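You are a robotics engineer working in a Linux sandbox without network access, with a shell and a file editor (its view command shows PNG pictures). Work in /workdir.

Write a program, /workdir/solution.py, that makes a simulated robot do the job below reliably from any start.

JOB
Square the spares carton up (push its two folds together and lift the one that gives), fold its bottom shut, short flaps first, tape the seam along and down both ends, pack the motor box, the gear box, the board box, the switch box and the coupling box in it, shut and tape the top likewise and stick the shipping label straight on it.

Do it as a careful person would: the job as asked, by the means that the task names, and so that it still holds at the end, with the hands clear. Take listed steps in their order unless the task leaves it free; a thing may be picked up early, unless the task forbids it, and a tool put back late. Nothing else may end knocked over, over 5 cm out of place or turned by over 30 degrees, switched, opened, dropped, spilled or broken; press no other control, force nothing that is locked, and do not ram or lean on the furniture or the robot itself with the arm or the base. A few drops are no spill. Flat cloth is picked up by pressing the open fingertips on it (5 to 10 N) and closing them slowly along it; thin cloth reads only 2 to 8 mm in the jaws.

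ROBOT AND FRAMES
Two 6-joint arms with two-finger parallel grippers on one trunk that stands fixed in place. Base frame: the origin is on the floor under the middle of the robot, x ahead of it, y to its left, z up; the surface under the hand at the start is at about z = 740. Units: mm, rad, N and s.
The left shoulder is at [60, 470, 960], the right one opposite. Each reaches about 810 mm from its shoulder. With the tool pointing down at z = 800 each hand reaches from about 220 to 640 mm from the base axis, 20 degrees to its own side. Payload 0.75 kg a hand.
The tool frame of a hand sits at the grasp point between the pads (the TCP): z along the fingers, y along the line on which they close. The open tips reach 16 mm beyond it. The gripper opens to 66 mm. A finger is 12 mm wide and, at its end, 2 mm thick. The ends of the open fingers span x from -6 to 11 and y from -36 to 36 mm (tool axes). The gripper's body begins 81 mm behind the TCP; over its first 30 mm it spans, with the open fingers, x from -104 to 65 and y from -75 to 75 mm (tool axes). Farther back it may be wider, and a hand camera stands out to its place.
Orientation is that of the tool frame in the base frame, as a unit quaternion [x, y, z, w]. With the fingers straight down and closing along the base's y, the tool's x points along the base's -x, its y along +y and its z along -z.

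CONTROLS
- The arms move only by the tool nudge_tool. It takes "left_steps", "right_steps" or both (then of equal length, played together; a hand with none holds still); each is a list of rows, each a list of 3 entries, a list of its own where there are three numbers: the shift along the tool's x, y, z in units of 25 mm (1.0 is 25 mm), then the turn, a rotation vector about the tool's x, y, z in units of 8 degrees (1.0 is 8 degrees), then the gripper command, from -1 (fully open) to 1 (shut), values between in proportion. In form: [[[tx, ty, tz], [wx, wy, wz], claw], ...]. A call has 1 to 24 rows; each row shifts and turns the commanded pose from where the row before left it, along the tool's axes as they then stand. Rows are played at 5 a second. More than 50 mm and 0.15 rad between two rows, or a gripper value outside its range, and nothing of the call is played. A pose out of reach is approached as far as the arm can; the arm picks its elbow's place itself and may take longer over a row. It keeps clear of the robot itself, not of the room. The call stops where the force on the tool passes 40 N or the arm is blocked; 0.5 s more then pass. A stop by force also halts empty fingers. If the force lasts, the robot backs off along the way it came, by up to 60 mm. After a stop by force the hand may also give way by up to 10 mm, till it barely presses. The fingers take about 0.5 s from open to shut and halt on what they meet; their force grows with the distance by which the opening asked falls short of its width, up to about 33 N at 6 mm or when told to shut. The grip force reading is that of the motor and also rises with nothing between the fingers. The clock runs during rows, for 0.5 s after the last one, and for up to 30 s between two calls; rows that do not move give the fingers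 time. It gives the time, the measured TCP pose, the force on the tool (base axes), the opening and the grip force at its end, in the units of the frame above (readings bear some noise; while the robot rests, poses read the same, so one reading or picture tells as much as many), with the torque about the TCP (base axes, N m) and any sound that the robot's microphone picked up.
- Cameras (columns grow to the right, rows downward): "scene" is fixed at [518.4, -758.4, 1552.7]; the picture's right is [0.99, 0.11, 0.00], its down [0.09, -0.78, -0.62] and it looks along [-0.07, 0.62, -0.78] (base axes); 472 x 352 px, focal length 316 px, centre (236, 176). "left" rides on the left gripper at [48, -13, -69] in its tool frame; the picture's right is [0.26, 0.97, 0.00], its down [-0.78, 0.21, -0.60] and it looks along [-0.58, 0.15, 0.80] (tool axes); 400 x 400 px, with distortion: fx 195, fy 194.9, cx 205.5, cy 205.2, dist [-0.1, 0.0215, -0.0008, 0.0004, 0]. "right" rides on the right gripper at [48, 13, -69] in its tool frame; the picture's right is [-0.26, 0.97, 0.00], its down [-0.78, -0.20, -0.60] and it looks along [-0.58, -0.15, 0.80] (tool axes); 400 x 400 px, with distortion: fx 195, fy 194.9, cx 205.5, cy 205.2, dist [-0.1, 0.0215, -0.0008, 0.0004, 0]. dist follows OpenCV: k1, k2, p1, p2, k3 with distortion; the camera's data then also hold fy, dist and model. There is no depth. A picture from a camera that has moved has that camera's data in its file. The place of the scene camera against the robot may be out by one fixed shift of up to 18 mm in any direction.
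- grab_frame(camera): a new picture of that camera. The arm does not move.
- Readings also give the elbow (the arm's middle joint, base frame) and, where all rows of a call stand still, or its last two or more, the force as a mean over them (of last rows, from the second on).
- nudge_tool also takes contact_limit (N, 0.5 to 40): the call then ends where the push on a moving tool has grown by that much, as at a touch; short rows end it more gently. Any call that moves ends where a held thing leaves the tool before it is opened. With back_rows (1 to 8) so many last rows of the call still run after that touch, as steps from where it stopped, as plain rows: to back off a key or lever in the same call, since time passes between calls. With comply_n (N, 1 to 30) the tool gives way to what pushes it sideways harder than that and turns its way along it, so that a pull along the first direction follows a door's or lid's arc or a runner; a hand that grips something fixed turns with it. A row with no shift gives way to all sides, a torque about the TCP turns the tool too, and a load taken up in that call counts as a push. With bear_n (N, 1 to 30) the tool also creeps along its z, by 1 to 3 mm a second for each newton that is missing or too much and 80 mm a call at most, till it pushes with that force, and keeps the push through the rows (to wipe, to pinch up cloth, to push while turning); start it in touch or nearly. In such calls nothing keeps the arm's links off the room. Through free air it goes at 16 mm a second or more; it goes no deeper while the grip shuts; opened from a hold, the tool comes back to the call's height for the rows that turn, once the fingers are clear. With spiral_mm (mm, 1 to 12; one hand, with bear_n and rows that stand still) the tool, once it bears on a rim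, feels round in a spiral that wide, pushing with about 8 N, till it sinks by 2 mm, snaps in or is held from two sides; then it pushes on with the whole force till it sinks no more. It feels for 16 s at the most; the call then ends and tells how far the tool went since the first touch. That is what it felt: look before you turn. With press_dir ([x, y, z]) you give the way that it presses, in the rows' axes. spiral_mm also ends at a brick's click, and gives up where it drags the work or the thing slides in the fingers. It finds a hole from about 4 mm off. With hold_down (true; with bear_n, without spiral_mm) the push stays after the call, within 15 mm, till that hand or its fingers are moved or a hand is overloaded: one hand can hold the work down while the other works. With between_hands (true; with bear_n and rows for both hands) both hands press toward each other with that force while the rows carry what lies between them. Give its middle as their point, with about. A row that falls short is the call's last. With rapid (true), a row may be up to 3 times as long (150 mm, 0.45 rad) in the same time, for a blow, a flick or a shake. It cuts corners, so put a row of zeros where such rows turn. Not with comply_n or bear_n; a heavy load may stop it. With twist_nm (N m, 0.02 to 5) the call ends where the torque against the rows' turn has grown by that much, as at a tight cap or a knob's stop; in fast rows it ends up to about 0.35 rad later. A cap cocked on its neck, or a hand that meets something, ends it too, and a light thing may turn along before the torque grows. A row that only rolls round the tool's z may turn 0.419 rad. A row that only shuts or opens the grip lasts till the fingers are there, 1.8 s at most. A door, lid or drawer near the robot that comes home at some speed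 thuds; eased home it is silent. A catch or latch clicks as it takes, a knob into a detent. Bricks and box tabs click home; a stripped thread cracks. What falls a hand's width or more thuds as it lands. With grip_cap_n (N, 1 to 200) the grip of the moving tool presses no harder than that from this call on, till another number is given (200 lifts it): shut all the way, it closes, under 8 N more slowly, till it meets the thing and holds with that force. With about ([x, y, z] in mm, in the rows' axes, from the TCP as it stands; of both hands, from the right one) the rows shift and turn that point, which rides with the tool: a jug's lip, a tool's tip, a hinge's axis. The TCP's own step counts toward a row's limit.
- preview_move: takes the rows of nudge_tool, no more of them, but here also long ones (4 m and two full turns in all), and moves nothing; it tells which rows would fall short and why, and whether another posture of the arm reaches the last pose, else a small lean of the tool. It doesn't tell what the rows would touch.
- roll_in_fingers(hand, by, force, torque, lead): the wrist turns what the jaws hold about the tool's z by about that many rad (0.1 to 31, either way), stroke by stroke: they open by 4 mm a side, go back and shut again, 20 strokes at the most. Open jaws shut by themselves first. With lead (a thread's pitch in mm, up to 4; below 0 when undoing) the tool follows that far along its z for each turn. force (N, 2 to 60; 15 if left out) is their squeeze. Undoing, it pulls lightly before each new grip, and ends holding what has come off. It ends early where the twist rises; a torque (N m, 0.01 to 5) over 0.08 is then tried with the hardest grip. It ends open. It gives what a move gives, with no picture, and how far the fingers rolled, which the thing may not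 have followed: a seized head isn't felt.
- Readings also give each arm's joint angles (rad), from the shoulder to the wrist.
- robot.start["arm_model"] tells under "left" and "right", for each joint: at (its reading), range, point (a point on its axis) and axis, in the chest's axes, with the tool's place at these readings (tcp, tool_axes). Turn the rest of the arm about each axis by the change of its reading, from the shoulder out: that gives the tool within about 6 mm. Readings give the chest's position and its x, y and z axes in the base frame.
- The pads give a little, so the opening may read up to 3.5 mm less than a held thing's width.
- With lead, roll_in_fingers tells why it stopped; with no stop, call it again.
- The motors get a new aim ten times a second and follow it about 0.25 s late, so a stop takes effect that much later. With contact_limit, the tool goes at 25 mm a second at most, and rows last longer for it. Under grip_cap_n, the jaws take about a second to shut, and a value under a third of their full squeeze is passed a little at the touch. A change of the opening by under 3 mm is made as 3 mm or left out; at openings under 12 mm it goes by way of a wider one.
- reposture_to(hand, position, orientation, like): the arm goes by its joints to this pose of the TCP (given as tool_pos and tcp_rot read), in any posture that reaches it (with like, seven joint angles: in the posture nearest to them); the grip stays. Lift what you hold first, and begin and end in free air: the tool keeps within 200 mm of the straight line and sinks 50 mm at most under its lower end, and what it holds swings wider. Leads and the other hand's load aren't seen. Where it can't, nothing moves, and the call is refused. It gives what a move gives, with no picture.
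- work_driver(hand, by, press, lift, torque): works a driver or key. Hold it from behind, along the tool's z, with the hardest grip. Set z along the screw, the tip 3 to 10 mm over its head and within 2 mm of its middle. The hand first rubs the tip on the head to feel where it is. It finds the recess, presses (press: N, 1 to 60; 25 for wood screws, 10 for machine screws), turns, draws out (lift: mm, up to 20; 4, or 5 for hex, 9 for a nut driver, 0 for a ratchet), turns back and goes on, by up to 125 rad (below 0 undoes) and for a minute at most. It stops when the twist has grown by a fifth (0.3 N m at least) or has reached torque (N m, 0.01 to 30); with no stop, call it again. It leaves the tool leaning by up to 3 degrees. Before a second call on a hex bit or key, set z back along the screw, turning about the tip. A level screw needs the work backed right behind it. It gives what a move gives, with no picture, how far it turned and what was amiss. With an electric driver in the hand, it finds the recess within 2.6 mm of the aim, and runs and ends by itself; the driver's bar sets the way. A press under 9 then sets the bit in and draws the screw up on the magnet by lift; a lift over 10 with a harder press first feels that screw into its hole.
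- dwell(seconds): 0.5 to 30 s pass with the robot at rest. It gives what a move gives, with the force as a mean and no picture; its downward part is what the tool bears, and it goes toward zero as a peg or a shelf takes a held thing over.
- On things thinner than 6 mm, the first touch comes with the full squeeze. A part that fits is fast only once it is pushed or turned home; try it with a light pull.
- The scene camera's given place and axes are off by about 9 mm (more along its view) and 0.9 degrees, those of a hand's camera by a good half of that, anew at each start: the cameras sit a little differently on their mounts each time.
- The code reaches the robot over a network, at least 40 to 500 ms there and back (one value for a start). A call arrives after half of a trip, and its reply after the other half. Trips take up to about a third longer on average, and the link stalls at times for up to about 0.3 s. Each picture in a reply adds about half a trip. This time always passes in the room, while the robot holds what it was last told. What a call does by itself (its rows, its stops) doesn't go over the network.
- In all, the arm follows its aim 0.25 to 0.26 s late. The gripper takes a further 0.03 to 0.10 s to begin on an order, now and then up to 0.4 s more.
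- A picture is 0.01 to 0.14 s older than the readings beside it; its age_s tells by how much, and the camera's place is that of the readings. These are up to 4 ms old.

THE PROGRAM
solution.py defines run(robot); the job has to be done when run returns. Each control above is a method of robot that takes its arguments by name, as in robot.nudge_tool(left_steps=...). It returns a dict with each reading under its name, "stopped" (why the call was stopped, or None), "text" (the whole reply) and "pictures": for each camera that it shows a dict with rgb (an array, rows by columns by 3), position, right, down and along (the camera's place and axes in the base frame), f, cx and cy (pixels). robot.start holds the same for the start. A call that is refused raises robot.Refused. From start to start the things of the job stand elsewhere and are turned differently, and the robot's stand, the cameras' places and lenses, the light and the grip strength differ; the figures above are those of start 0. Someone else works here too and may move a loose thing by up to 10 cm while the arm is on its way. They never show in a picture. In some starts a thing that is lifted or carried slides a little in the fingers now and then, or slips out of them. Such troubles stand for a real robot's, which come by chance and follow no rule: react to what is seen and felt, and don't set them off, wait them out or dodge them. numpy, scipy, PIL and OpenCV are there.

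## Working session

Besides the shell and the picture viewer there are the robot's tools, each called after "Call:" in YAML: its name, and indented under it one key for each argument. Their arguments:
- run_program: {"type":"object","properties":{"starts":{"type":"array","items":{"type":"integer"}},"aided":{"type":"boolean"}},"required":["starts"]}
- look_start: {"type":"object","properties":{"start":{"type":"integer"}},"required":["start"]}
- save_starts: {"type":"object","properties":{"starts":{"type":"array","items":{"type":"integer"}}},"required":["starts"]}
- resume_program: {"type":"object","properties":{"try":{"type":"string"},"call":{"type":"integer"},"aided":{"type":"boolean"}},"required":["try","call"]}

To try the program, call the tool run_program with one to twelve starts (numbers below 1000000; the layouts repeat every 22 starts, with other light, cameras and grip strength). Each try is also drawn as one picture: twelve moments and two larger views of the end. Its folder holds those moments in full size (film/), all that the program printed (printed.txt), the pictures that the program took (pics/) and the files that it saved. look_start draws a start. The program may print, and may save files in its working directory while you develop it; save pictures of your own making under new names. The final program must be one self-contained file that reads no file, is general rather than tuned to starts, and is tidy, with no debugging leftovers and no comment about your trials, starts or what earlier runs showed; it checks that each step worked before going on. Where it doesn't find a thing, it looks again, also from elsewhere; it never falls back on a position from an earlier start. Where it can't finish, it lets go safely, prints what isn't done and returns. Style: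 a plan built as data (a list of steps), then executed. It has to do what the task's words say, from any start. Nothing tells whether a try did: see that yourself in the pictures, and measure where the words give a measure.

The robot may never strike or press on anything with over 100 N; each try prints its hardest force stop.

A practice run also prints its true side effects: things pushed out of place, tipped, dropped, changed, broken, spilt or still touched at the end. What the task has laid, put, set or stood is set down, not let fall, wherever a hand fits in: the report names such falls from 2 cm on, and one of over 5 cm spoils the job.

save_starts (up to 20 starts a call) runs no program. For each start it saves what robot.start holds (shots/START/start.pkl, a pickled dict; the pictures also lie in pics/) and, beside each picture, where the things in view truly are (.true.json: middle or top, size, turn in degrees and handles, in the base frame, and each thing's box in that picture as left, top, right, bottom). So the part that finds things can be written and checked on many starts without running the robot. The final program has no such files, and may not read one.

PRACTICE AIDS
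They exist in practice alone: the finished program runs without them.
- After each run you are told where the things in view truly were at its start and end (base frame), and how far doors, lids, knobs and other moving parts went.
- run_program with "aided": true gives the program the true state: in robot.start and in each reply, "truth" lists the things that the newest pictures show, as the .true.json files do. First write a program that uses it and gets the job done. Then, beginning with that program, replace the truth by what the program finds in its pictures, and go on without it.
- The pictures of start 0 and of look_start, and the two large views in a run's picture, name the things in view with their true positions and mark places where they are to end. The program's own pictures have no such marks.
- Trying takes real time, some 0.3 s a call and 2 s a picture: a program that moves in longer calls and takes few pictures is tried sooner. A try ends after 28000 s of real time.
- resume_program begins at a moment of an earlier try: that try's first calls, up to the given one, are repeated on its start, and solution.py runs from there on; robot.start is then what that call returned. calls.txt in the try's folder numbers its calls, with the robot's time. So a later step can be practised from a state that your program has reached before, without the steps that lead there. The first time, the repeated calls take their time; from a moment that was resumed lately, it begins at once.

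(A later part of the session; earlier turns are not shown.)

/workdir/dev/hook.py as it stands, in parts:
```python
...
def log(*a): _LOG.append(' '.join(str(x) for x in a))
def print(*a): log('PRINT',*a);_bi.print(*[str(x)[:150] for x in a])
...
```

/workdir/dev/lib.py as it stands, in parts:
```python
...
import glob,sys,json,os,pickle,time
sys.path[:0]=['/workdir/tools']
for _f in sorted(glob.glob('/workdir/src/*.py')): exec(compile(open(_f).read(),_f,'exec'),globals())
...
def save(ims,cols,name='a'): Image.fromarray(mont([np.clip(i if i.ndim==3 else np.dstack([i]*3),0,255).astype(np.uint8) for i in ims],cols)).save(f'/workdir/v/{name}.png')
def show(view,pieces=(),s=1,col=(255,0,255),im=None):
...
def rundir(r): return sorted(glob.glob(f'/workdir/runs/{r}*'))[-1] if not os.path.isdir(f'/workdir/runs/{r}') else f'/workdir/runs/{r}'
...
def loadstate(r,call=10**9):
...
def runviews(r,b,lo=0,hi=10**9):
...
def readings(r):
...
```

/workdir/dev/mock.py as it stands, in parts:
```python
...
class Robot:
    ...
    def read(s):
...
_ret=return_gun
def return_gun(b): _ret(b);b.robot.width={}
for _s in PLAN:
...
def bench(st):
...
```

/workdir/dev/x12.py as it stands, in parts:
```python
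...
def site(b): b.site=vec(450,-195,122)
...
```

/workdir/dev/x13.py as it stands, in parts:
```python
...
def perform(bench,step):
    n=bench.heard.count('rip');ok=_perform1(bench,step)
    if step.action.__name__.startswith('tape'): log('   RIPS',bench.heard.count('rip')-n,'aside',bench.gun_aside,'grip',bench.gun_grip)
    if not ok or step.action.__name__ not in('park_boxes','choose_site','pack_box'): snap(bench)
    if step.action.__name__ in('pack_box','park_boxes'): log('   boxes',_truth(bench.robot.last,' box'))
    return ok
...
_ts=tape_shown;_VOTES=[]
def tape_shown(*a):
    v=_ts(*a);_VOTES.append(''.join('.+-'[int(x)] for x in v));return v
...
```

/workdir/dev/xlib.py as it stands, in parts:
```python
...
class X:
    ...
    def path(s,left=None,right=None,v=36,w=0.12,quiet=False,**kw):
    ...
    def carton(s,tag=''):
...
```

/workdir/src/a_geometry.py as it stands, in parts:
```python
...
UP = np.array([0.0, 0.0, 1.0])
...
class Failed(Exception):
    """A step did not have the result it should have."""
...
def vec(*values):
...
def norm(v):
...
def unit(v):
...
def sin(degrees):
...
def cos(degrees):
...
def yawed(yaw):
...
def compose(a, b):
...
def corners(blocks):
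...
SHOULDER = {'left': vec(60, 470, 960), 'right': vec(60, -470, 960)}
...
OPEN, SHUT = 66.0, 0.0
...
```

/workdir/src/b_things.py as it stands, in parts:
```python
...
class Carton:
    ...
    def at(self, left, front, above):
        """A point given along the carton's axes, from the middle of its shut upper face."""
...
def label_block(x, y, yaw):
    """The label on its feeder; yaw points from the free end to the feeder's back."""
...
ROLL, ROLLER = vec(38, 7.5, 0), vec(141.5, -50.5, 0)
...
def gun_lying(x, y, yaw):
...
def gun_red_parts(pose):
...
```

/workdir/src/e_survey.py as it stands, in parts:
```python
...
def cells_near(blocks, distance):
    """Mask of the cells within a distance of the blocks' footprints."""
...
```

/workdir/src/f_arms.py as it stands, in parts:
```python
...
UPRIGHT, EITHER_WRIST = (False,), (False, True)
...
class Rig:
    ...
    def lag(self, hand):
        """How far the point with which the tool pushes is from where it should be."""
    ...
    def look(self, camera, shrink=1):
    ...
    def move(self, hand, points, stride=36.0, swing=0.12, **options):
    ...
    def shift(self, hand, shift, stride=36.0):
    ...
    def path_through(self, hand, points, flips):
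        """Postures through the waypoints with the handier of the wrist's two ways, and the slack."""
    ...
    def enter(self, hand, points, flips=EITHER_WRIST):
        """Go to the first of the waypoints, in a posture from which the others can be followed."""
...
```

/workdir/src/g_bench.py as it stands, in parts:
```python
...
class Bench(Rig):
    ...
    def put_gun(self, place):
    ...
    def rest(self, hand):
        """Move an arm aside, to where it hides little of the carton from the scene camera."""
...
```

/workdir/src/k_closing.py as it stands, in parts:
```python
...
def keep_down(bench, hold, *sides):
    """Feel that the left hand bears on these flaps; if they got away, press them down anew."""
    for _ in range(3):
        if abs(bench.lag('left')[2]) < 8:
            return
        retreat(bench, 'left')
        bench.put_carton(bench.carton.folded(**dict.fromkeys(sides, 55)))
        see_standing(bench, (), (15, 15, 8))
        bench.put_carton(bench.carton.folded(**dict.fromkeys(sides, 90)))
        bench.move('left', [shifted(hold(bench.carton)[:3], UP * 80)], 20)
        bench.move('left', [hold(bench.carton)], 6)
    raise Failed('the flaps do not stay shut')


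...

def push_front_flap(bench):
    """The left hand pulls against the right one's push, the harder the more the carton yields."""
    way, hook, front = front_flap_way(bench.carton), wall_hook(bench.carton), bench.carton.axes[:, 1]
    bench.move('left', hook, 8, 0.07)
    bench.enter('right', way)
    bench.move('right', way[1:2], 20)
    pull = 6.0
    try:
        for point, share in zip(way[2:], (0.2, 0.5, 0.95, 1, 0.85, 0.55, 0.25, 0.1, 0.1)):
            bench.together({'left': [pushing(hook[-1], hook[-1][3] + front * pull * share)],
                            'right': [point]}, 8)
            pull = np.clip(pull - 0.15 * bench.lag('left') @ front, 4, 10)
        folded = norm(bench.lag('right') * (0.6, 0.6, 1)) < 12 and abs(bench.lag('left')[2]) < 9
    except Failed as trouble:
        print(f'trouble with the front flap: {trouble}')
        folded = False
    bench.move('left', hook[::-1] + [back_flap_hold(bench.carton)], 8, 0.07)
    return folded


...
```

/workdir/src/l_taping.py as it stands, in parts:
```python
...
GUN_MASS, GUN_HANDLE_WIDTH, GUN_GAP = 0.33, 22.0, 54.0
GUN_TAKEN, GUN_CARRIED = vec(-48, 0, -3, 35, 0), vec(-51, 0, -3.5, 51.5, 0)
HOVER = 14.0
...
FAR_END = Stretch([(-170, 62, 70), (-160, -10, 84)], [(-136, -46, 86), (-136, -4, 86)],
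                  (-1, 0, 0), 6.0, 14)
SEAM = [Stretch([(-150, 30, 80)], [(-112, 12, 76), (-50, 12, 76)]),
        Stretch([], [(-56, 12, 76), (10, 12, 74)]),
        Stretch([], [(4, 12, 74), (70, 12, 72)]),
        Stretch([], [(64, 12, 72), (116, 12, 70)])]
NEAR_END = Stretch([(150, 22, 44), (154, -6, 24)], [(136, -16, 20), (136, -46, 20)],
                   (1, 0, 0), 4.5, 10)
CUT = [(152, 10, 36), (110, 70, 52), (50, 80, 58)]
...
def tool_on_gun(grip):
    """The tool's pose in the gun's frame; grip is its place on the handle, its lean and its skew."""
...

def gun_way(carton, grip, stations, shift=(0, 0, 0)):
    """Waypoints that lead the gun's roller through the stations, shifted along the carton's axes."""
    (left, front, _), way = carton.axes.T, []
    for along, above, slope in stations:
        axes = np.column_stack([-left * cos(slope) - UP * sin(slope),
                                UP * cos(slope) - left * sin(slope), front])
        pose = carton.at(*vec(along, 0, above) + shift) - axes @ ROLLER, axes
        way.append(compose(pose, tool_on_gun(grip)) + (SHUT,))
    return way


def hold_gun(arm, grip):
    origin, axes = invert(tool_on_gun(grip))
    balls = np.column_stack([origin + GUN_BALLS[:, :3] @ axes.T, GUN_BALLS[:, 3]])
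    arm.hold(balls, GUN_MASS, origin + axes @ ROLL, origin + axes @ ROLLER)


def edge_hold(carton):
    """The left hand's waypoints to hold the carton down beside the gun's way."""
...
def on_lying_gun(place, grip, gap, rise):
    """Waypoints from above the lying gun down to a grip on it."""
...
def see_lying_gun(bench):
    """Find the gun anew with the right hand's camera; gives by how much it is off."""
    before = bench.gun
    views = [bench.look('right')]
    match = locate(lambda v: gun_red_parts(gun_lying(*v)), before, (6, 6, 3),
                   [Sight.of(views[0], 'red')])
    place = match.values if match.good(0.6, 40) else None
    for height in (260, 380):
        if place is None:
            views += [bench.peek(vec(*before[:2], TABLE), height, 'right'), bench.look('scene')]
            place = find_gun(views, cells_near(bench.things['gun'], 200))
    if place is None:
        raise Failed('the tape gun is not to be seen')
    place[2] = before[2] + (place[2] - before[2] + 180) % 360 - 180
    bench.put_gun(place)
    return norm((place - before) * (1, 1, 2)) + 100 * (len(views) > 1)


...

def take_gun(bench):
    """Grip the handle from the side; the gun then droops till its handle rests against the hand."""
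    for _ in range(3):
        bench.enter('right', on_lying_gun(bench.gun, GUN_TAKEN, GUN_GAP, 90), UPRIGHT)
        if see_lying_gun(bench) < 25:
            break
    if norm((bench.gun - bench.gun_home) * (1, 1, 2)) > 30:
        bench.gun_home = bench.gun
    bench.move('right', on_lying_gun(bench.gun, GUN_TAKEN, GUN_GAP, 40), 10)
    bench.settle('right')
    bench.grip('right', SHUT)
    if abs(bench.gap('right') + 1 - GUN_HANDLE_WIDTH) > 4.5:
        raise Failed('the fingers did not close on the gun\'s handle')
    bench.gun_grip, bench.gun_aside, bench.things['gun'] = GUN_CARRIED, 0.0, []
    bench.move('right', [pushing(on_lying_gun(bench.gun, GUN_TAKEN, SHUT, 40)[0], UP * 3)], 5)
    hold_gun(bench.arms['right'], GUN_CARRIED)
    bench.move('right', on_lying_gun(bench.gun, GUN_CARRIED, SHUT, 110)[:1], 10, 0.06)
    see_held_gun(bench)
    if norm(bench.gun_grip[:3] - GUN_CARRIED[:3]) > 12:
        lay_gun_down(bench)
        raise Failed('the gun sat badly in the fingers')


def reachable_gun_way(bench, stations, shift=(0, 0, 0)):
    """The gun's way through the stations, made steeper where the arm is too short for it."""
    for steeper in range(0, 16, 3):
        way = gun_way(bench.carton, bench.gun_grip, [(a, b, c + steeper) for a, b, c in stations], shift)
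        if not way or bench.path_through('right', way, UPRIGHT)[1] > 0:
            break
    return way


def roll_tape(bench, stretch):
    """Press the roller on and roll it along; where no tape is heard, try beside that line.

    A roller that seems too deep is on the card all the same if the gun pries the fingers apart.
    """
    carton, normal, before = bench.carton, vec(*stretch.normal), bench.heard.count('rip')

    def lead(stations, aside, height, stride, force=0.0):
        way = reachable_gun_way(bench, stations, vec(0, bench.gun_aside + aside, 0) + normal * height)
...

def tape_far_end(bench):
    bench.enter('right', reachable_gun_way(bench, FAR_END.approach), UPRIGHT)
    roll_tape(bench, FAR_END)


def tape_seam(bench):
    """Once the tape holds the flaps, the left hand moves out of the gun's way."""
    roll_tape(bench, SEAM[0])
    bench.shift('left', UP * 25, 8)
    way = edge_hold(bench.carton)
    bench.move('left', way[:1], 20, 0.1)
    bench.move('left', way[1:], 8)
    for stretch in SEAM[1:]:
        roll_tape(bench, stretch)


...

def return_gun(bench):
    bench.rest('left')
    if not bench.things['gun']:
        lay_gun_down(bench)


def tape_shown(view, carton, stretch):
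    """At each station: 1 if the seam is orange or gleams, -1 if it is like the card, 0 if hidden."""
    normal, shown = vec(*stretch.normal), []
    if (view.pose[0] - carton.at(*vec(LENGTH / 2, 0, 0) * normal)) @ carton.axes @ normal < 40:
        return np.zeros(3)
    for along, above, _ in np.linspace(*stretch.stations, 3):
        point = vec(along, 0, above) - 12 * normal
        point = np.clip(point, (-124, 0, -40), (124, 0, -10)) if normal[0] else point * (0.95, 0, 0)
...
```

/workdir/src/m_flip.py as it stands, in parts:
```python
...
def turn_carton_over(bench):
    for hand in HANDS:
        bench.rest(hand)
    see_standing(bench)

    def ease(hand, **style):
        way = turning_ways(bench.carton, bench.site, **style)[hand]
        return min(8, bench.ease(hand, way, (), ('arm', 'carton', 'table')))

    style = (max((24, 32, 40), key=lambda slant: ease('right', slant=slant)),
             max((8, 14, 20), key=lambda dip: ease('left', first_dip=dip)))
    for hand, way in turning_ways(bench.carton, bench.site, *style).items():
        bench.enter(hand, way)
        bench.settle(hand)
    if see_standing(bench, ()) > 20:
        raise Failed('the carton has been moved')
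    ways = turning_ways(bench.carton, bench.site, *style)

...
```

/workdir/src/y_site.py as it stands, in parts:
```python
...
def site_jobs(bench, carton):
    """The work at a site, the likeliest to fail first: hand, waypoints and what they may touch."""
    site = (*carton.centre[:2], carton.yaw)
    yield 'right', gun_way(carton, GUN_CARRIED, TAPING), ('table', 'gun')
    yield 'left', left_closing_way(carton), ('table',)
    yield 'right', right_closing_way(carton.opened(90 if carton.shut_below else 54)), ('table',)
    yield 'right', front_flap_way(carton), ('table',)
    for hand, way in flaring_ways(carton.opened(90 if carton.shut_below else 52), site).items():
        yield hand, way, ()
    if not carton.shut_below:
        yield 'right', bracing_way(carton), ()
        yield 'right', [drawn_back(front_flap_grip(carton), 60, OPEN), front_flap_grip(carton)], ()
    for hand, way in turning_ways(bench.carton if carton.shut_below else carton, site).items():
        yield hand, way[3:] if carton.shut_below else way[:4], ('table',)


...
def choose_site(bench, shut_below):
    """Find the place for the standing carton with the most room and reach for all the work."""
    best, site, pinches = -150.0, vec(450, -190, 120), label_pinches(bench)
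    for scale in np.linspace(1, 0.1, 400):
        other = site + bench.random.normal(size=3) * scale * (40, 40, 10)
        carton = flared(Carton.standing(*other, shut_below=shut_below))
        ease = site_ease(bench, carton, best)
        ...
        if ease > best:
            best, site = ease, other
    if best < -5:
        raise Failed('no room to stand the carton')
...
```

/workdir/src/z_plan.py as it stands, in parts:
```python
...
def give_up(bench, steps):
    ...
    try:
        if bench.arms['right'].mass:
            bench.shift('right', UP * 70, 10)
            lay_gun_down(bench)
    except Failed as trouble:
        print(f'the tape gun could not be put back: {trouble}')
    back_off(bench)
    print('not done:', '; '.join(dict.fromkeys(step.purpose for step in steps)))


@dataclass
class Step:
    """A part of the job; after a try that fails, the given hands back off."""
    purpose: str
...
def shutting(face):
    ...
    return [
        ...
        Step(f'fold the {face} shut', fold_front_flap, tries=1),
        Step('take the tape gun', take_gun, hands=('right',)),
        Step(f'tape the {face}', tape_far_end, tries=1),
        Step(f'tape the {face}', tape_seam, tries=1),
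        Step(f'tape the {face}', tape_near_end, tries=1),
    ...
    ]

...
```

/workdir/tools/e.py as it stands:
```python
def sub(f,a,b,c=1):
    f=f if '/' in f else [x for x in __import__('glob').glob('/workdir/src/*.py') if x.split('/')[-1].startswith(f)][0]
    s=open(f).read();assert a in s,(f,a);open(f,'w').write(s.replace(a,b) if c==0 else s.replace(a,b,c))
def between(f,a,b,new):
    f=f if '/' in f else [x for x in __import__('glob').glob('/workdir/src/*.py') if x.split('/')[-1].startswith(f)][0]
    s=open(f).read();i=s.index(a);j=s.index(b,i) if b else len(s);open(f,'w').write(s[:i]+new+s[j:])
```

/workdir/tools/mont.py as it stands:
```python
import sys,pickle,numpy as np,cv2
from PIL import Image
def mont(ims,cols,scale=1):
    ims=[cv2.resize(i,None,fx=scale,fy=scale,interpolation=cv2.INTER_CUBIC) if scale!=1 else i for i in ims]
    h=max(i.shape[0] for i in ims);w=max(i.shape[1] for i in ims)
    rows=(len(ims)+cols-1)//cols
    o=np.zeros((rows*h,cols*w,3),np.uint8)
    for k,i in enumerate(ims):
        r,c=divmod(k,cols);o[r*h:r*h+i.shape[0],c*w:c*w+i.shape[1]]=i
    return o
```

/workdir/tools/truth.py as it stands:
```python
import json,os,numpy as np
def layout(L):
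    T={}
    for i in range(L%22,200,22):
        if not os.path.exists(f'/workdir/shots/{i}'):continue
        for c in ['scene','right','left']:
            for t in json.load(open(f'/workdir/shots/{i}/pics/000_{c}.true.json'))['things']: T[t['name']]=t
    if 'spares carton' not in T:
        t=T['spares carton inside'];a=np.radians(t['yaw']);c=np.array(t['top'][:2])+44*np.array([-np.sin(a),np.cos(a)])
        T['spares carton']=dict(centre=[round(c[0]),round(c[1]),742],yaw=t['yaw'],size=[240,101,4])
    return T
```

```bash
cd /workdir; sed 's/; leftB 90.*//; s/push_front_flap/pff/; s/ F([^)]*) est([^)]*)//g; s/y-5.*backB 90//; s/ R \[.*//' runs/113_start49/log.txt | cut -c1-120 | paste - - - | cut -c1-230
```

```text
START 49	resumed; lags [array([-6. , -2.4, -3.4]), array([ 2.6, -0.7, -0.7])]	== front () call 278 t590
#279 t592 pff:2308 | l lag(-6,-7,-2) r1 g0.0 rd17	    snap 280:  [381, -238, 876] ; backT 3; backW 91; frontB -6; frontT -2	      L [ 62.4 -24.2   4.9]
#281 t594 pff:2308 | l lag(2,1,-3) r1 g13.3 rd22	    snap 282:  [381, -239, 876] ; backT 3; backW 91; frontB -6; frontT -2	      L [ 53.7 -42.3   5. ]
#283 t597 pff:2308 | l lag(0,2,-4) r2 g65.4 rd19	    snap 284:  [379, -240, 876] ; backW 91; frontB -6	      L [ 81.9 -70.5  10.9]
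#285 t599 pff:2308 | l lag(-5,1,-4) r2 g65.1 rd30	    snap 286:  [380, -243, 876] ; backW 92; frontB -6	      L [ 54.4 -67.7   9.9]
#287 t602 pff:2308 | l lag(-3,-1,0) r1 g66.0 rd18	    snap 288:  [376, -236, 883] ; backW 92; frontB -6	      L [ 65.4 -70.4  -4. ]
#289 t605 pff:2308 | l lag(-1,-1,-5) r2 g57.0 rd19	    snap 290:  [381, -242, 876] ; backT 2; backW 92; frontB -6	      L [ 61.8 -65.7  -7.9]
#292 t610 pff:2310 | r lag(1,2,0) r1 g0.0 rd4	    snap 293:  [381, -242, 876] ; backT 2; backW 92; frontB -6	      L [ 61.5 -66.9  -7.3]
#294 t612 pff:2314 | l lag(-1,-2,-4) r2 g57.0 rd18 | r lag(2,0,-1) r0 g0.0 rd9	    snap 295:  [381, -242, 876] ; backW 92; frontB -6	      L [ 61.5 -65.3  -7.2]
#296 t614 pff:2314 | l lag(-2,-2,-4) r2 g56.7 rd21 | r lag(2,-1,-4) r0 g0.0 rd11	    snap 297:  [381, -242, 876] ; backW 92; frontB 2	      L [ 61.6 -64.7  -7.3]
#298 t617 pff:2314 | l lag(-1,-2,-4) r2 g56.4 rd19 | r lag(2,-1,-4) r1 g0.0 rd13	    snap 299:  [381, -242, 876] ; backW 92; frontB 17	      L [ 61.3 -64.9  -7.1]
#300 t619 pff:2314 | l lag(-2,-2,-4) r2 g56.4 rd19 | r lag(2,-1,-4) r0 g0.0 rd14	    snap 301:  [381, -242, 876] ; backW 92; frontB 32	      L [ 61.6 -64.7  -7.3]
#302 t621 pff:2314 | l lag(-1,-2,-4) r2 g56.4 rd20 | r lag(3,0,-2) r0 g0.0 rd11	    snap 303:  [381, -242, 876] ; backW 92; frontB 47	      L [ 61.5 -64.9  -7. ]
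#304 t623 pff:2314 | l lag(-2,-2,-5) r2 g56.7 rd20 | r lag(0,4,0) r1 g0.0 rd9	    snap 305:  [381, -243, 876] ; backW 92; frontB 61	      L [ 61.5 -64.5  -8.2]
#306 t626 pff:2314 | l lag(-1,-2,-5) r2 g57.4 rd19 | r lag(-2,6,-2) r1 g0.0 rd9	    snap 307:  [380, -243, 876] ; backW 92; frontB 76	      L [ 61.6 -65.1  -8.5]
#308 t628 pff:2314 | l lag(-1,-2,-5) r2 g57.4 rd18 | r lag(-4,8,-2) r1 g0.0 rd10	    snap 309:  [380, -243, 876] ; backW 92; frontB 90	      L [ 61.2 -64.8  -7.8]
#310 t630 pff:2314 | l lag(-2,-2,-5) r2 g57.4 rd16 | r lag(-4,8,-3) r1 g0.0 rd17	    snap 311:  [380, -243, 876] ; backW 92; frontB 90	      L [ 61.6 -64.8  -8.2]
#312 t632 pff:2321 | l lag(-2,-2,-5) r2 g57.4 rd18	    snap 313:  [380, -243, 876] ; backW 92; frontB 90	      L [ 61.6 -64.8  -8.2]
#314 t634 pff:2321 | l lag(-4,0,-4) r2 g66.0 rd16	    snap 315:  [380, -243, 876] ; backW 92; frontB 90	      L [ 66.7 -70.2  -7.3]
#316 t637 pff:2321 | l lag(-4,1,-4) r2 g65.1 rd30	    snap 317:  [380, -243, 876] ; backW 92; frontB 90	      L [ 53.4 -68.9   9.9]
#318 t639 pff:2321 | l lag(2,4,-4) r2 g65.4 rd18	    snap 319:  [380, -243, 876] ; backW 92; frontB 90	      L [ 81.7 -73.3  10.4]
#320 t642 pff:2321 | l lag(4,8,-4) r2 g12.4 rd29	    snap 321:  [380, -243, 876] ; backW 92; frontB 90	      L [ 57.7 -48.8   4.7]
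#322 t644 pff:2321 | l lag(4,5,-4) r1 g0.0 rd20	    snap 323:  [380, -243, 876] ; backW 92; frontB 90	      L [ 65.3 -40.    3.1]
#324 t647 pff:2321 | l lag(-1,2,-3) r1 g0.0 rd21	    snap 325:  [380, -243, 876] ; backW 92; frontB 90	      L [ 66.2 -37.9   4.2]
#326 t649 fold_front_flap:2338 | r lag(-3,7,-2) r1 g0.0 rd10	#327 t652 fold_front_flap:2339 | l lag(3,1,-3) r1 g60.1 rd25	#328 t653 fold_front_flap:2340 | r lag(3,0,-2) r0 g0.0 rd6
#329 t654 fold_front_flap:2341 | r lag(4,-1,-2) r0 g0.0 rd5	  #330 see [ 447.3 -186.4  128.5   90. ] -> [ 448.7 -189.9  128.    90. ] front [ 380.1 -243.5  877.5] | truth  [380, -2	   cpu 1 site [ 447.2 -193.9  129.1]
MARK 330	PRINT done	
```

```bash
cd /workdir; python - <<'E'
import sys;sys.path.insert(0,'/workdir/tools')
from e import *
sub('k_','''    pull = 6.0
''','''    pull, hooked = 6.0, bench.lag('left')
''')
sub('k_',"pull = np.clip(pull - 0.15 * bench.lag('left') @ front, 4, 10)","pull = np.clip(pull + 0.15 * (hooked - bench.lag('left')) @ front, 4, 10)")
E
for r in runs/1{08,09,10}_*; do echo $(basename $r) $(grep "RIPS" $r/log.txt | sed 's/.*grip//; s/  */ /g' | awk 'NR==1||NR==3||NR==4||NR==6' | tr -d '\n') $(grep -c "left the tool" $r/log.txt); done; grep -A16 "== put the tape gun back" runs/110_start43/log.txt | tail -18 | cut -c1-220
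```

```text
108_start22 [-57.4 -0.1 -10. 51.6 -0.8] 0
108_start25 1
108_start27 [-49.1 -0.3 -5.2 53.8 -0.4] [-52.3 -0.8 -5.1 52.7 -0.9] [-47. -0.2 -5.3 53.9 -0.4] [-49.5 -0.7 -3.7 47.2 -0.5] 1
108_start28 [-46.9 -1.1 -10.2 50.2 -0.4] 0
108_start29 [-47.7 -0.1 -5.9 52.9 -0.4] [-52.5 -1.3 -5.1 52.2 -0.6] [-47.5 -0.1 -6.6 53. -0.3] [-53. -1.5 -5.1 49.6 -0.5] 0
108_start31 [-51.6 -0.4 -6. 52.5 -1. ] [-57.7 -2.4 -3.1 50.6 -0.5] [-56.5 0.3 -10.6 54.2 -7.5] 1
108_start33 [-50. -0.5 -6.7 51.6 -0.7] [-53. -1. -6. 50.5 -1. ] 1
108_start35 [-46.9 0.2 -8. 53.9 -0.2] [-53.8 -3.5 -3.4 50.8 3.6] [-46.6 0.2 -7.2 54.2 -0.2] [-51.5 -2. -4.1 50.3 0.2] 1
108_start36 [-48.3 -0. -8.3 52.5 -0.5] [-56.6 -3.3 -2.8 49.6 -0.3] [-47.5 -0. -8.5 52.2 -0.5] [-54. -3.4 -2.3 46.2 -0. ] 0
108_start37 [-50.9 -1. -2.6 42.6 -1.1] [-54.1 -1.4 -1. 42.4 -1. ] [-52.6 -0.4 -5.8 52.6 -0.7] [-62.8 -2.2 -1.5 48.5 -0.6] 2
108_start39 [-45.8 -0.2 -2. 37.1 0.2] [-50.9 -0.6 0.8 35.6 -1. ] [-49. -0.2 -4.5 37.8 0.1] [-53.3 -0.9 -1.6 35. -0.8] 0
108_start46 [-53.7 -1.4 -1.1 54. -1.1] [-58.2 -3. -0.2 52.7 -0.3] [-50.5 -0.8 -1.2 56.3 -1.1] [-56.3 -3. 2.7 52.4 -0.4] 0
109_start25 [-46.2 0.1 -2.9 35.5 0.4] [-47.5 0. -2.5 35. -0.6] [-44.4 0.2 -5. 42.5 -0. ] [-44.4 -0.3 -2.5 41.4 -0.4] 0
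109_start26 [-47.3 -0.3 -3.4 38.2 -0.1] [-51.8 -0.7 -1.1 38.2 -0.8] [-46.1 -0.1 -2.2 36.7 -0.3] [-48.9 -0.6 -2.5 37.8 -0.3] 0
109_start28 [-50. -1.7 -8.2 48.9 -1.3] [-55.4 -1.7 -10. 49. -0.4] [-48.4 -1.5 -7.7 49.9 -1. ] [-50.7 -1.8 -6.5 44.8 -0.7] 2
109_start30 0
109_start31 [-53.6 -1.8 -4.1 52.2 -0.7] 0
109_start32 [-46.7 -0.2 -8.1 52.7 -0.2] [-48.3 -0.7 -8.1 50.7 -0.4] 1
109_start33 [-49.1 -0.5 -6.4 52.3 -0.6] [-52.9 -1.1 -4.8 51.6 -1.1] 0
109_start34 0
109_start38 1
109_start40 [-47.1 0.1 -5.9 53.6 -0.4] [-52.3 -0.4 -3.9 52.9 -1.2] [-48.9 0.1 -6.4 53.1 -0.4] [-51.7 -0.4 -3.9 49.2 -0.7] 2
109_start41 [-46.5 -0.1 -7.2 51.5 -0.1] [-45.9 -0.4 -8. 51.3 -0.8] [-46.4 -0. -6.9 52. 0. ] [-46.1 -0.6 -6.5 47.7 -0.7] 0
109_start44 [-47. 0.1 -7.9 52.1 -0.7] [-55. -3.4 -2.8 49.3 -0.7] 0
110_start42 [-49.2 0.1 -6.7 53.6 -0.6] [-56.9 -1.8 -1.4 52.1 -1.5] [-50. -0.3 -0.7 57. -1. ] [-61. -4.2 9.8 52.2 -0.8] 4
110_start43 [-47.5 0.5 -3.6 39.6 -0.3] [-58. -2.9 4.8 40.4 -1.8] [-58.8 0.2 -3.5 42.1 -0.3] [-66.6 -2.9 3.3 38.9 -0.7] 2
110_start45 1
110_start47 [-53.9 -1.2 -3.7 52.7 -1.3] [-56.7 -1.2 -3.6 52.2 -0.5] 0
110_start48 [-48.8 -0.7 -5.1 53.6 -0.6] [-54.3 -1.7 -2.1 52.5 -0.9] [-48.8 -0.9 -3.1 54.6 -1. ] [-56.7 -4.1 2.2 52.5 2.9] 4
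110_start49 [-51.9 -1.2 -2.7 54.1 -0.3] 0
110_start50 [-48.3 -0. -6.7 48.5 -0.3] [-54.5 -3.3 -1.1 47. -0.2] 0
110_start51 [-48.1 -0.7 -3.8 45.7 -0.7] [-51.9 -1.4 -1.3 45.7 -0.7] [-49.7 -0.6 -5.1 53. -0.4] [-55. -2.3 -0.3 48.1 -0.5] 0
110_start52 [-51. -1. -3.9 53.2 -1.1] [-54.4 -1.4 -2.2 52.8 -1.2] [-48.3 -0.9 -2.7 54.6 -1.2] [-52.1 -1.8 -0.1 52. -1.1] 1
110_start53 [-50.4 -0.4 -6.3 53.3 -0.6] [-51.6 -0.8 -7. 53. -1.1] 1
110_start54 [-51.9 -0.3 -8.7 51.7 -0.4] [-58.3 -1.2 -7.7 50.8 2. ] 0
110_start55 0
MARK 344
    snap 345:  [387, -233, 876] y-51.0 t90
== check the tape on the bottom () call 345 t678
  #346 see [ 455.9 -176.6  127.6   90. ] -> [ 454.3 -181.7  130.    90. ] front [ 387.7 -237.6  877.5] | truth  [387, -233, 876] y-51.0 t90
   TAPEPIC 354 ... +++ +++ +++ +++ +++ | ... +++ +++ +++ +++ +++ | +++ +++ +++ +.+ +++ ... |
   cpu 1 site [ 448.3 -193.3  128.6]
MARK 354
--
== put the tape gun back () call 624 t1208
   >> heard: thud t 1221.0
#629 STOP ['travel:1286', 'enter:1293', 'lay_gun_down:2534'] stopped in row 7 (right hand): the held thing left the tool; the commanded pose  [ 1.2 -1.6  1.2]
PRINT trouble in "put the tape gun back": stopped in row 7 (right hand): the held thing left the tool; the commanded pose is now the measured one
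PRINT trouble in "put the tape gun back": the tape gun is gone from the fingers
PRINT trouble in "put the tape gun back": the tape gun is gone from the fingers
   cpu 0 site [ 440.7 -220.8  122.7]
MARK 631
    snap 632:  [512, -172, 792] y-56.0 t90; backB 90; backT 90; backW 92; frontT 90; leftT 90
PRINT not done: put the tape gun back; check the tape on the top; lay the label on; press the label down
```

```bash
cd /workdir; cat > /tmp/t5.py <<'E'
exec(open('/workdir/dev/lib.py').read())
ims=[]
for r in ['110_start42','110_start43','110_start48','108_start31','108_start37']:
    R=readings(r);b=loadstate(r);last=[n for n in R if R[n].get('truth')][-1]
    T={t['name']:t for t in R[last]['truth']};g=[v for k,v in T.items() if 'gun' in k]
    print(r,'home',b.gun_home,[(x['centre'],x.get('yaw'),x.get('tilt')) for x in g])
    for l in open(rundir(r)+'/log.txt'):
        if 'left the tool' in l and 'STOP' in l: print('    ',l[:130])
    v=runviews(r,b,last,last)[0];ims.append(show(v,gun_red_parts(gun_lying(*b.gun_home)),1))
save(ims[:3],3)
E
python /tmp/t5.py
```

```text
110_start42 home [ 473.1 -648.3   11.1] [([480.0, -664.0, 769.0], 18.0, 0)]
     #157 STOP ['take_box:1633', 'carry_box:1662', 'park_boxes:1800'] stopped in row 5 (right hand): the held thing left the tool; the 
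     #689 STOP ['travel:1286', 'enter:1293', 'lay_gun_down:2534'] stopped in row 15 (right hand): the held thing left the tool; the com
110_start43 home [ 470.9 -746.6   10.1] []
     #629 STOP ['travel:1286', 'enter:1293', 'lay_gun_down:2534'] stopped in row 7 (right hand): the held thing left the tool; the comm
110_start48 home [ 523.9 -600.3   10.4] []
     #65 STOP ['travel:1286', 'enter:1293', 'bring_box:1644'] stopped in row 24 (right hand): the held thing left the tool; the command
     #690 STOP ['travel:1286', 'enter:1293', 'lay_gun_down:2534'] stopped in row 13 (right hand): the held thing left the tool; the com
108_start31 home [ 527.5 -499.3   11.2] []
     #578 STOP ['fold_back_flap:2228'] stopped in row 24 (left hand): the held thing left the tool; the commanded pose  [ 0.3 -0.6  3. Traceback (most recent call last):
  File "/tmp/t5.py", line 9, in <module>
    v=runviews(r,b,last,last)[0];ims.append(show(v,gun_red_parts(gun_lying(*b.gun_home)),1))
      ~~~~~~~~~~~~~~~~~~~~~~~^^^
IndexError: list index out of range
```

View /workdir/v/a.png

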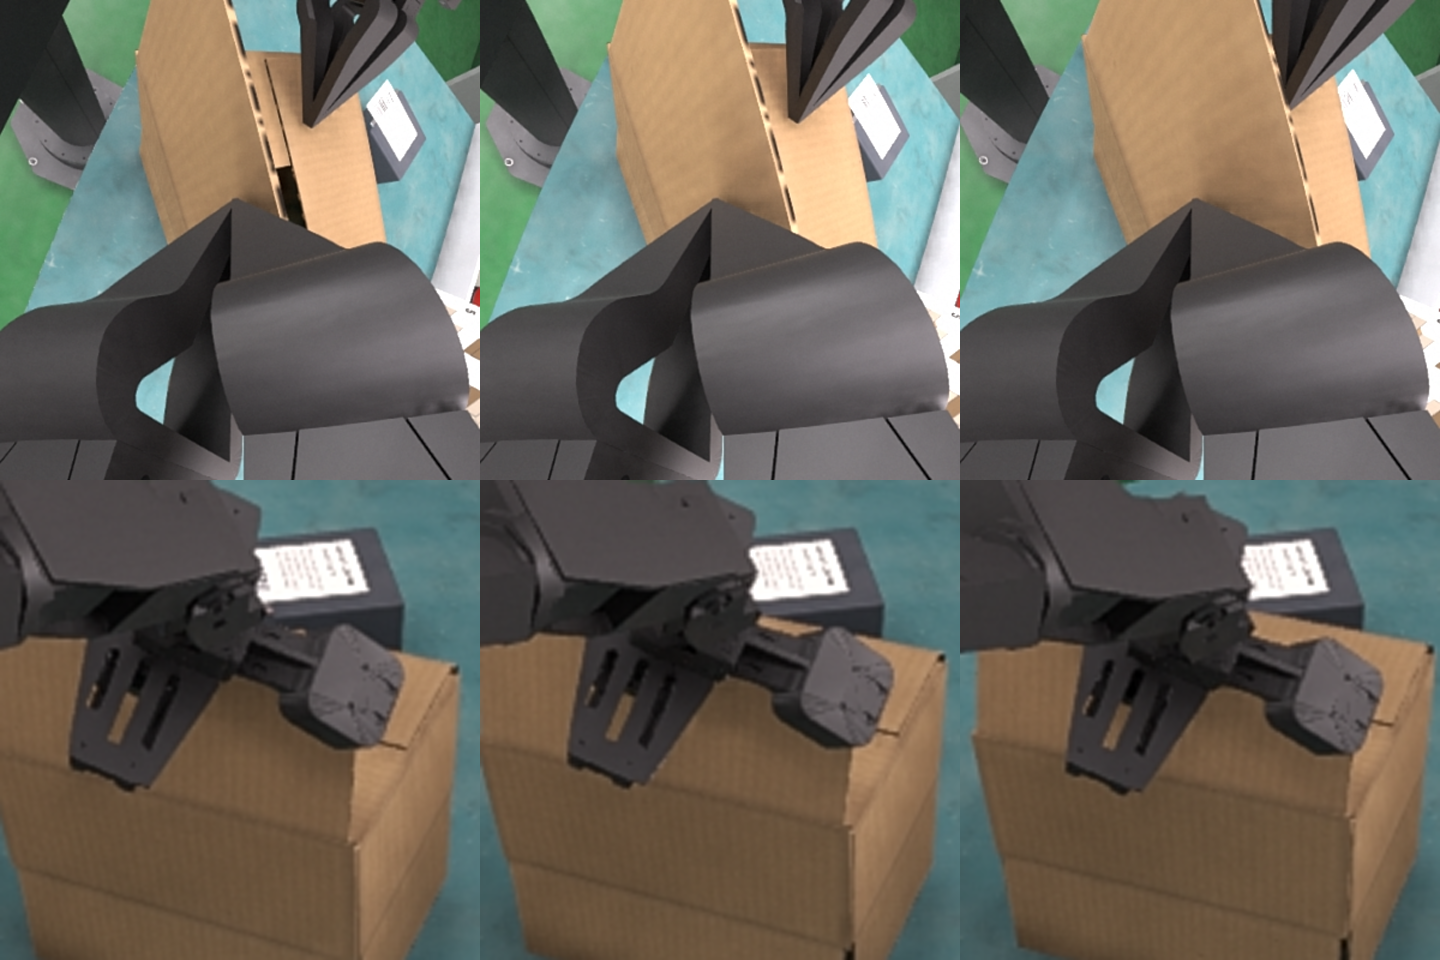

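```bash
cd /workdir; cat > /tmp/t5.py <<'E'
exec(open('/workdir/dev/lib.py').read())
ims=[]
for r in ['110_start42','110_start43','110_start48']:
    R=readings(r);b=loadstate(r);last=[n for n in R if R[n].get('pictures')][-1]
    v=runviews(r,b,last,last)[0];ims.append(show(v,gun_red_parts(gun_lying(*b.gun_home)),1))
save(ims[:3],3)
E
python /tmp/t5.py; ls runs/110_start43/film | head -20
```

```text
00_0s.png
01_224s.png
02_431s.png
03_533s.png
04_680s.png
05_780s.png
06_954s.png
07_1063s.png
08_1074s.png
09_1094s.png
10_1132s.png
11_1229s.png
```

View /workdir/v/a.png

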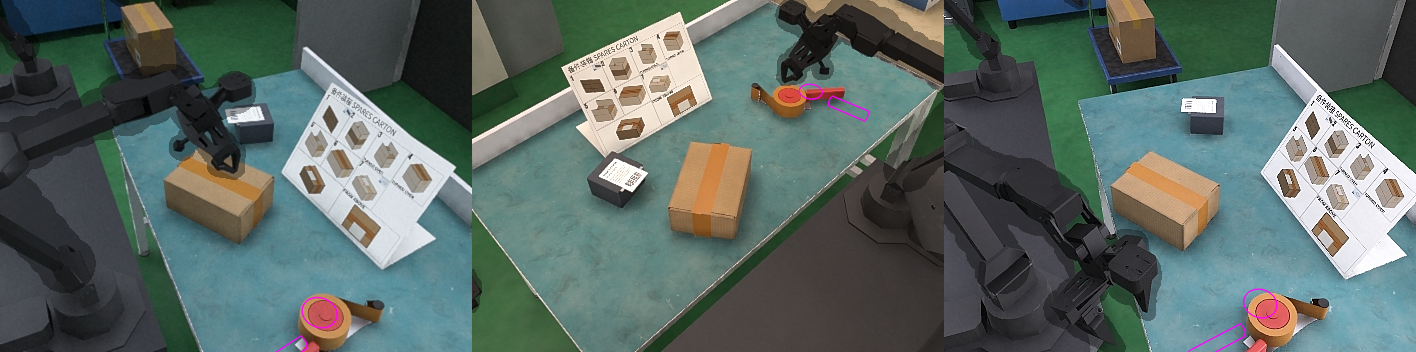

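```bash
cd /workdir; cat > /tmp/t6.py <<'E'
exec(open('/workdir/dev/lib.py').read())
import re
def gw(carton,grip,stations,swing=0,steeper=0,shift=(0,0,0)):
    way=[]
    left,front,_=(yawed(swing)@carton.axes).T
    for along, above, slope in stations:
        slope+=steeper
        axes = np.column_stack([-left * cos(slope) - UP * sin(slope), UP * cos(slope) - left * sin(slope), front])
        pose = carton.at(*vec(along, 0, above) + shift) - axes @ ROLLER, axes
        way.append(compose(pose, tool_on_gun(grip)) + (SHUT,))
    return way
for r in sorted(os.listdir('/workdir/runs')):
    if not r.startswith('110') or r.endswith('49'): continue
    L=open(rundir(r)+'/log.txt').read();calls=[int(c) for c in re.findall(r"== take the tape gun .* call (\d+)",L)]
    for c in calls:
        b=loadstate(r,c);C=b.carton
        sl=lambda st,g,**k:b.path_through('right',gw(C,g,st,**k),UPRIGHT)[1]
        old,new=GUN_CARRIED,vec(-51,0,-9.5,50,0)
        ne=NEAR_END.approach+NEAR_END.stations;fe=FAR_END.approach+FAR_END.stations
        print(r,c,'site',b.site,'off',(C.centre[:2]-b.site[:2])@C.axes[:2,:2],round(C.yaw-b.site[2]),'near',vec(sl(ne,old),sl(ne,new),sl(ne,new,steeper=9),sl(ne,new,swing=4)),'far',vec(sl(fe,old),sl(fe,new),sl(fe,new,steeper=6),sl(fe,new,swing=4)),'seam',vec(*[sl(s.stations,new) for s in SEAM]).round(),'cut',round(sl(CUT,new)))
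E
python /tmp/t6.py
```

```text
110_start42 309 site [ 440.  -198.4  127.5] off [ 2.5 -1.2] -2 near [ 5.   6.5 17.6 25.6] far [86.4 87.2 75.4 89.7] seam [120. 118. 103.  85.] cut 18
110_start42 612 site [ 459.7 -204.2  123.7] off [5.3 5.4] -1 near [ 9.4 10.8 29.  30.4] far [ 96.6  90.6 109.   97.7] seam [109. 115. 133. 125.] cut 34
110_start43 264 site [ 448.3 -193.3  128.6] off [  8.5 -16.2] -1 near [ 0.7  2.  12.3 21.7] far [67.4 68.  55.8 70.5] seam [100. 102.  90.  73.] cut 12
110_start43 561 site [ 440.7 -220.8  122.7] off [-1.9  2.3] 1 near [38.2 39.6 57.7 57. ] far [ 92.   86.3 107.1  94.5] seam [ 98. 103. 119. 143.] cut 62
110_start47 350 site [ 448.7 -191.4  128.7] off [25.1  0.2] -3 near [-18.7 -17.1  -5.4   1.9] far [82.6 83.4 73.2 86.4] seam [115. 107.  89.  68.] cut -5
110_start48 318 site [ 443.1 -193.7  128.6] off [ 5.8 -6.7] -1 near [ 7.7  9.1 19.6 28.5] far [77.3 77.9 65.6 80.3] seam [111. 112.  99.  82.] cut 19
110_start48 614 site [ 461.1 -200.6  124.2] off [1.4 3.3] 1 near [24.4 25.7 43.1 45.6] far [100.3  94.6 114.5 102.4] seam [106. 110. 124. 131.] cut 47
110_start50 358 site [ 449.7 -193.1  128.4] off [7.1 3.4] -1 near [12.4 13.8 24.2 33.2] far [79.9 80.6 68.  82.9] seam [114. 116. 103.  86.] cut 24
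110_start51 335 site [ 447.5 -191.8  129. ] off [17.3 -2.5] -1 near [ 6.2  7.7 18.2 27.1] far [77.5 78.1 65.9 80.6] seam [111. 112.  98.  81.] cut 18
110_start51 641 site [ 453.5 -209.8  123.1] off [-1.   0.4] 1 near [22.4 23.7 41.6 43.4] far [ 92.   86.2 105.8  93.8] seam [100. 105. 121. 133.] cut 46
110_start52 315 site [ 442.2 -193.7  128.2] off [ 4.7 -1.6] 4 near [45.  46.4 55.2 66. ] far [74.3 74.9 59.8 76.5] seam [109. 119. 115. 103.] cut 54
110_start52 613 site [ 453.6 -208.7  122.9] off [-0.1  4.1] 1 near [22.  23.3 41.3 42.9] far [ 99.2  93.4 112.9 101. ] seam [108. 114. 130. 134.] cut 46
110_start53 309 site [ 448.1 -185.3  129.5] off [ 5.1 -0.6] 0 near [15.7 17.  27.  36.6] far [73.4 74.  60.9 76.2] seam [107. 112. 101.  85.] cut 26
110_start54 277 site [ 441.2 -193.1  128.2] off [  4.2 -45. ] 9 near [44.4 45.4 52.3 65.9] far [39.2 39.6 23.3 40.9] seam [73. 86. 93. 84.] cut 46
```

```bash
cd /workdir; cat > /tmp/ed.py <<'E'
import sys;sys.path.insert(0,'/workdir/tools')
from e import *
sub('l_',"vec(-48, 0, -3, 35, 0), vec(-51, 0, -3.5, 51.5, 0)","vec(-47, 0, -9, 35, 0), vec(-49, 0, -9.5, 50, 0)")
between('l_','def gun_way(','def hold_gun(','''def gun_way(carton, grip, stations, shift=(0, 0, 0), steeper=0, swing=0):
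    """Waypoints that lead the gun's roller through the stations, shifted along the carton's axes."""
    (left, front, _), way = yawed(carton.yaw + swing).T, []
    for along, above, slope in np.reshape(stations, (-1, 3)) + (0, 0, steeper):
        axes = np.column_stack([-left * cos(slope) - UP * sin(slope),
                                UP * cos(slope) - left * sin(slope), front])
        pose = carton.at(*vec(along, 0, above) + shift) - axes @ ROLLER, axes
        way.append(compose(pose, tool_on_gun(grip)) + (SHUT,))
    return way


''')
between('l_','def reachable_gun_way(','def roll_tape(','''def reachable_gun_way(bench, stations, shift=(0, 0, 0)):
    """The gun's way through the stations, steeper and swung round where the arm is too short."""
    for steeper, swing in (0, 0), (3, 0), (6, 1), (9, 2), (9, 4), (12, 6), (15, 8):
        way = gun_way(bench.carton, bench.gun_grip, stations, shift, steeper, swing)
        if not way or bench.path_through('right', way, UPRIGHT)[1] > 4:
            break
    return way


''')
sub('l_','''    before = bench.gun
    views = [bench.look('right')]
''','''    before, views = bench.gun, [bench.look('right')]
    bench.put_gun(before)
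''')
sub('l_','''    for height in (260, 380):
''','''    for height, reach in (260, 200), (380, 900):
''')
sub('l_',"cells_near(bench.things['gun'], 200))","cells_near(bench.things['gun'], reach))")
sub('l_','''    for _ in range(3):
        bench.enter('right', on_lying_gun(bench.gun, GUN_TAKEN, GUN_GAP, 90), UPRIGHT)
        if see_lying_gun(bench) < 25:
            break
    if norm((bench.gun - bench.gun_home) * (1, 1, 2)) > 30:
        bench.gun_home = bench.gun
''','''    if bench.arms['right'].mass:
        return
    if not bench.things['gun']:
        see_lying_gun(bench)
    last_seen = bench.gun
    for _ in range(3):
        bench.enter('right', on_lying_gun(bench.gun, GUN_TAKEN, GUN_GAP, 90), UPRIGHT)
        if see_lying_gun(bench) < 25:
            break
    if norm((bench.gun - last_seen) * (1, 1, 2)) > 30:
        bench.gun_home = bench.gun_home + bench.gun - last_seen
''')
sub('l_','''def tape_far_end(bench):
    bench.enter('right', reachable_gun_way(bench, FAR_END.approach), UPRIGHT)
    roll_tape(bench, FAR_END)
''','''def bring_gun(bench):
    take_gun(bench)
    bench.enter('right', reachable_gun_way(bench, FAR_END.approach), UPRIGHT)
''')
between('l_','def return_gun(','def tape_shown(','''def return_gun(bench):
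    """Lay the gun down where it was found; if it has ended up off that place, take it once more."""
    bench.rest('left')
    for _ in range(3):
        (lay_gun_down if bench.arms['right'].mass else see_lying_gun)(bench)
        off = bench.gun - bench.gun_home
        if norm(off[:2]) < 36 and cos(off[2]) > cos(22):
            return
        take_gun(bench)
    raise Failed('the tape gun does not stay in its place')


''')
sub('l_','''        take_gun(bench)
        way = edge_hold(bench.carton)
        bench.enter('left', way)
        bench.move('left', way[1:], 8)
        bench.enter('right', reachable_gun_way(bench, FAR_END.approach), UPRIGHT)
''','''        way = edge_hold(bench.carton)
        bench.enter('left', way)
        bench.move('left', way[1:], 8)
        bring_gun(bench)
''')
sub('z_','''        Step('take the tape gun', take_gun, hands=('right',)),
        Step(f'tape the {face}', tape_far_end, tries=1),
''','''        Step('take the tape gun', bring_gun, hands=('right',)),
        Step(f'tape the {face}', roll_tape, (FAR_END,), tries=1),
''')
sub('z_','''            bench.shift('right', UP * 70, 10)
''','''            inward = unit(SHOULDER['right'] - bench.pose('right')[0])
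            bench.shift('right', UP * 70 + inward * 30, 10)
''')
sub('y_',"way[3:] if carton.shut_below","way[10:] if carton.shut_below")
sub('y_',"if best < -5:","if best < -12:")
sub('m_',"(24, 32, 40)","(24, 32, 40, 48)")
sub('/workdir/dev/x13.py',"step.action.__name__.startswith('tape')","'tape' in step.action.__name__")
E
python /tmp/ed.py; grep -n "tape_far_end" -r src dev/mock.py dev/x13.py; (python dev/mock.py 0 5 > /tmp/m1.txt 2>&1 &); python dev/mock.py 12 16 2>&1 | tail -8; sleep 5; tail -8 /tmp/m1.txt
```

```text
peek right [-84.1  93.6  90.8]
   command 60 off left
   command 62 off left
   command 57 off left
   command 57 off left
peek left [122.2  -4.1  95.6]
peek right [-86.9  91.8  90. ]
16 park_ 228/2 choos 0/8 erect 65/1 flare 21/0 fold_ 45/0 fold_ 9/0 fold_ 25/0 fold_ 37/0 bring 21/0 roll_ 10/0 tape_ 42/0 tape_ 19/0 retur 23/0 mend_ 18/0 choos 0/10 turn_ 49/0 flare 23/0 pack_ 31/0 pack_ 31/0 pack_ 34/0 pack_ 29/0 pack_ 29/0 fold_ 33/0 fold_ 9/0 fold_ 18/0 fold_ 38/0 bring 21/0 roll_ 10/0 tape_ 42/0 tape_ 19/0 retur 23/0 mend_ 17/0 lay_l 52/1 press 50/0 | total 1128 calls 461 rep 6
peek left [121.7 -10.8  95.7]
peek right [-84.   93.6  90.9]
   command 60 off left
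   command 61 off left
   command 57 off left
peek left [122.1  -5.2  95.7]
peek right [-87.   91.6  90.1]
5 park_ 192/1 choos 0/12 erect 66/1 flare 21/0 fold_ 44/0 fold_ 9/0 fold_ 24/0 fold_ 37/0 bring 21/0 roll_ 10/0 tape_ 42/0 tape_ 19/0 retur 23/0 mend_ 18/0 choos 0/10 turn_ 51/0 flare 23/0 pack_ 32/0 pack_ 29/0 pack_ 31/0 pack_ 32/0 pack_ 29/0 fold_ 32/0 fold_ 9/0 fold_ 18/0 fold_ 38/0 bring 21/0 roll_ 10/0 tape_ 42/0 tape_ 19/0 retur 23/0 mend_ 17/0 lay_l 46/1 press 49/0 | total 1086 calls 440 rep 4
```

```bash
cd /workdir; cat > /tmp/t7.py <<'E'
exec(open('/workdir/dev/lib.py').read())
for r,n in (('110_start43',629),('110_start42',689),('110_start48',690),('110_start48',65),('110_start42',157)):
    R=readings(r);print(r,[(k,R[k].get('right_finger_gap')) for k in range(n-1,n+3) if k in R])
r='110_start47'
L=open(rundir(r)+'/log.txt').read();import re;marks=[int(x) for x in re.findall(r'MARK (\d+)',L)]
b=loadstate(r,marks[0]);vs=runviews(r,b,marks[0]+2,marks[1])[:6];b2=loadstate(r,marks[1]);print(b2.label)
save([show(v,[corners(label_block(*b2.label))]) [:352,:472] if v.camera=='scene' else cv2.resize(show(v,[corners(label_block(*b2.label))]),(472,352)) for v in vs],3)
E
python /tmp/t7.py
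```

```text
110_start43 [(628, 0.0), (629, 0.0), (630, 0.0), (631, 65.8)]
110_start42 [(688, 0.0), (689, 0.0), (690, 0.0), (691, 65.8)]
110_start48 [(689, 0.0), (690, 0.0), (691, 0.0), (692, 65.5)]
110_start48 [(64, 0.0), (65, 0.0), (66, 0.0), (67, 0.0)]
110_start42 [(156, 0.0), (157, 0.0), (158, 0.0), (159, 66.0)]
[635.5  65.9  -2.4]
```

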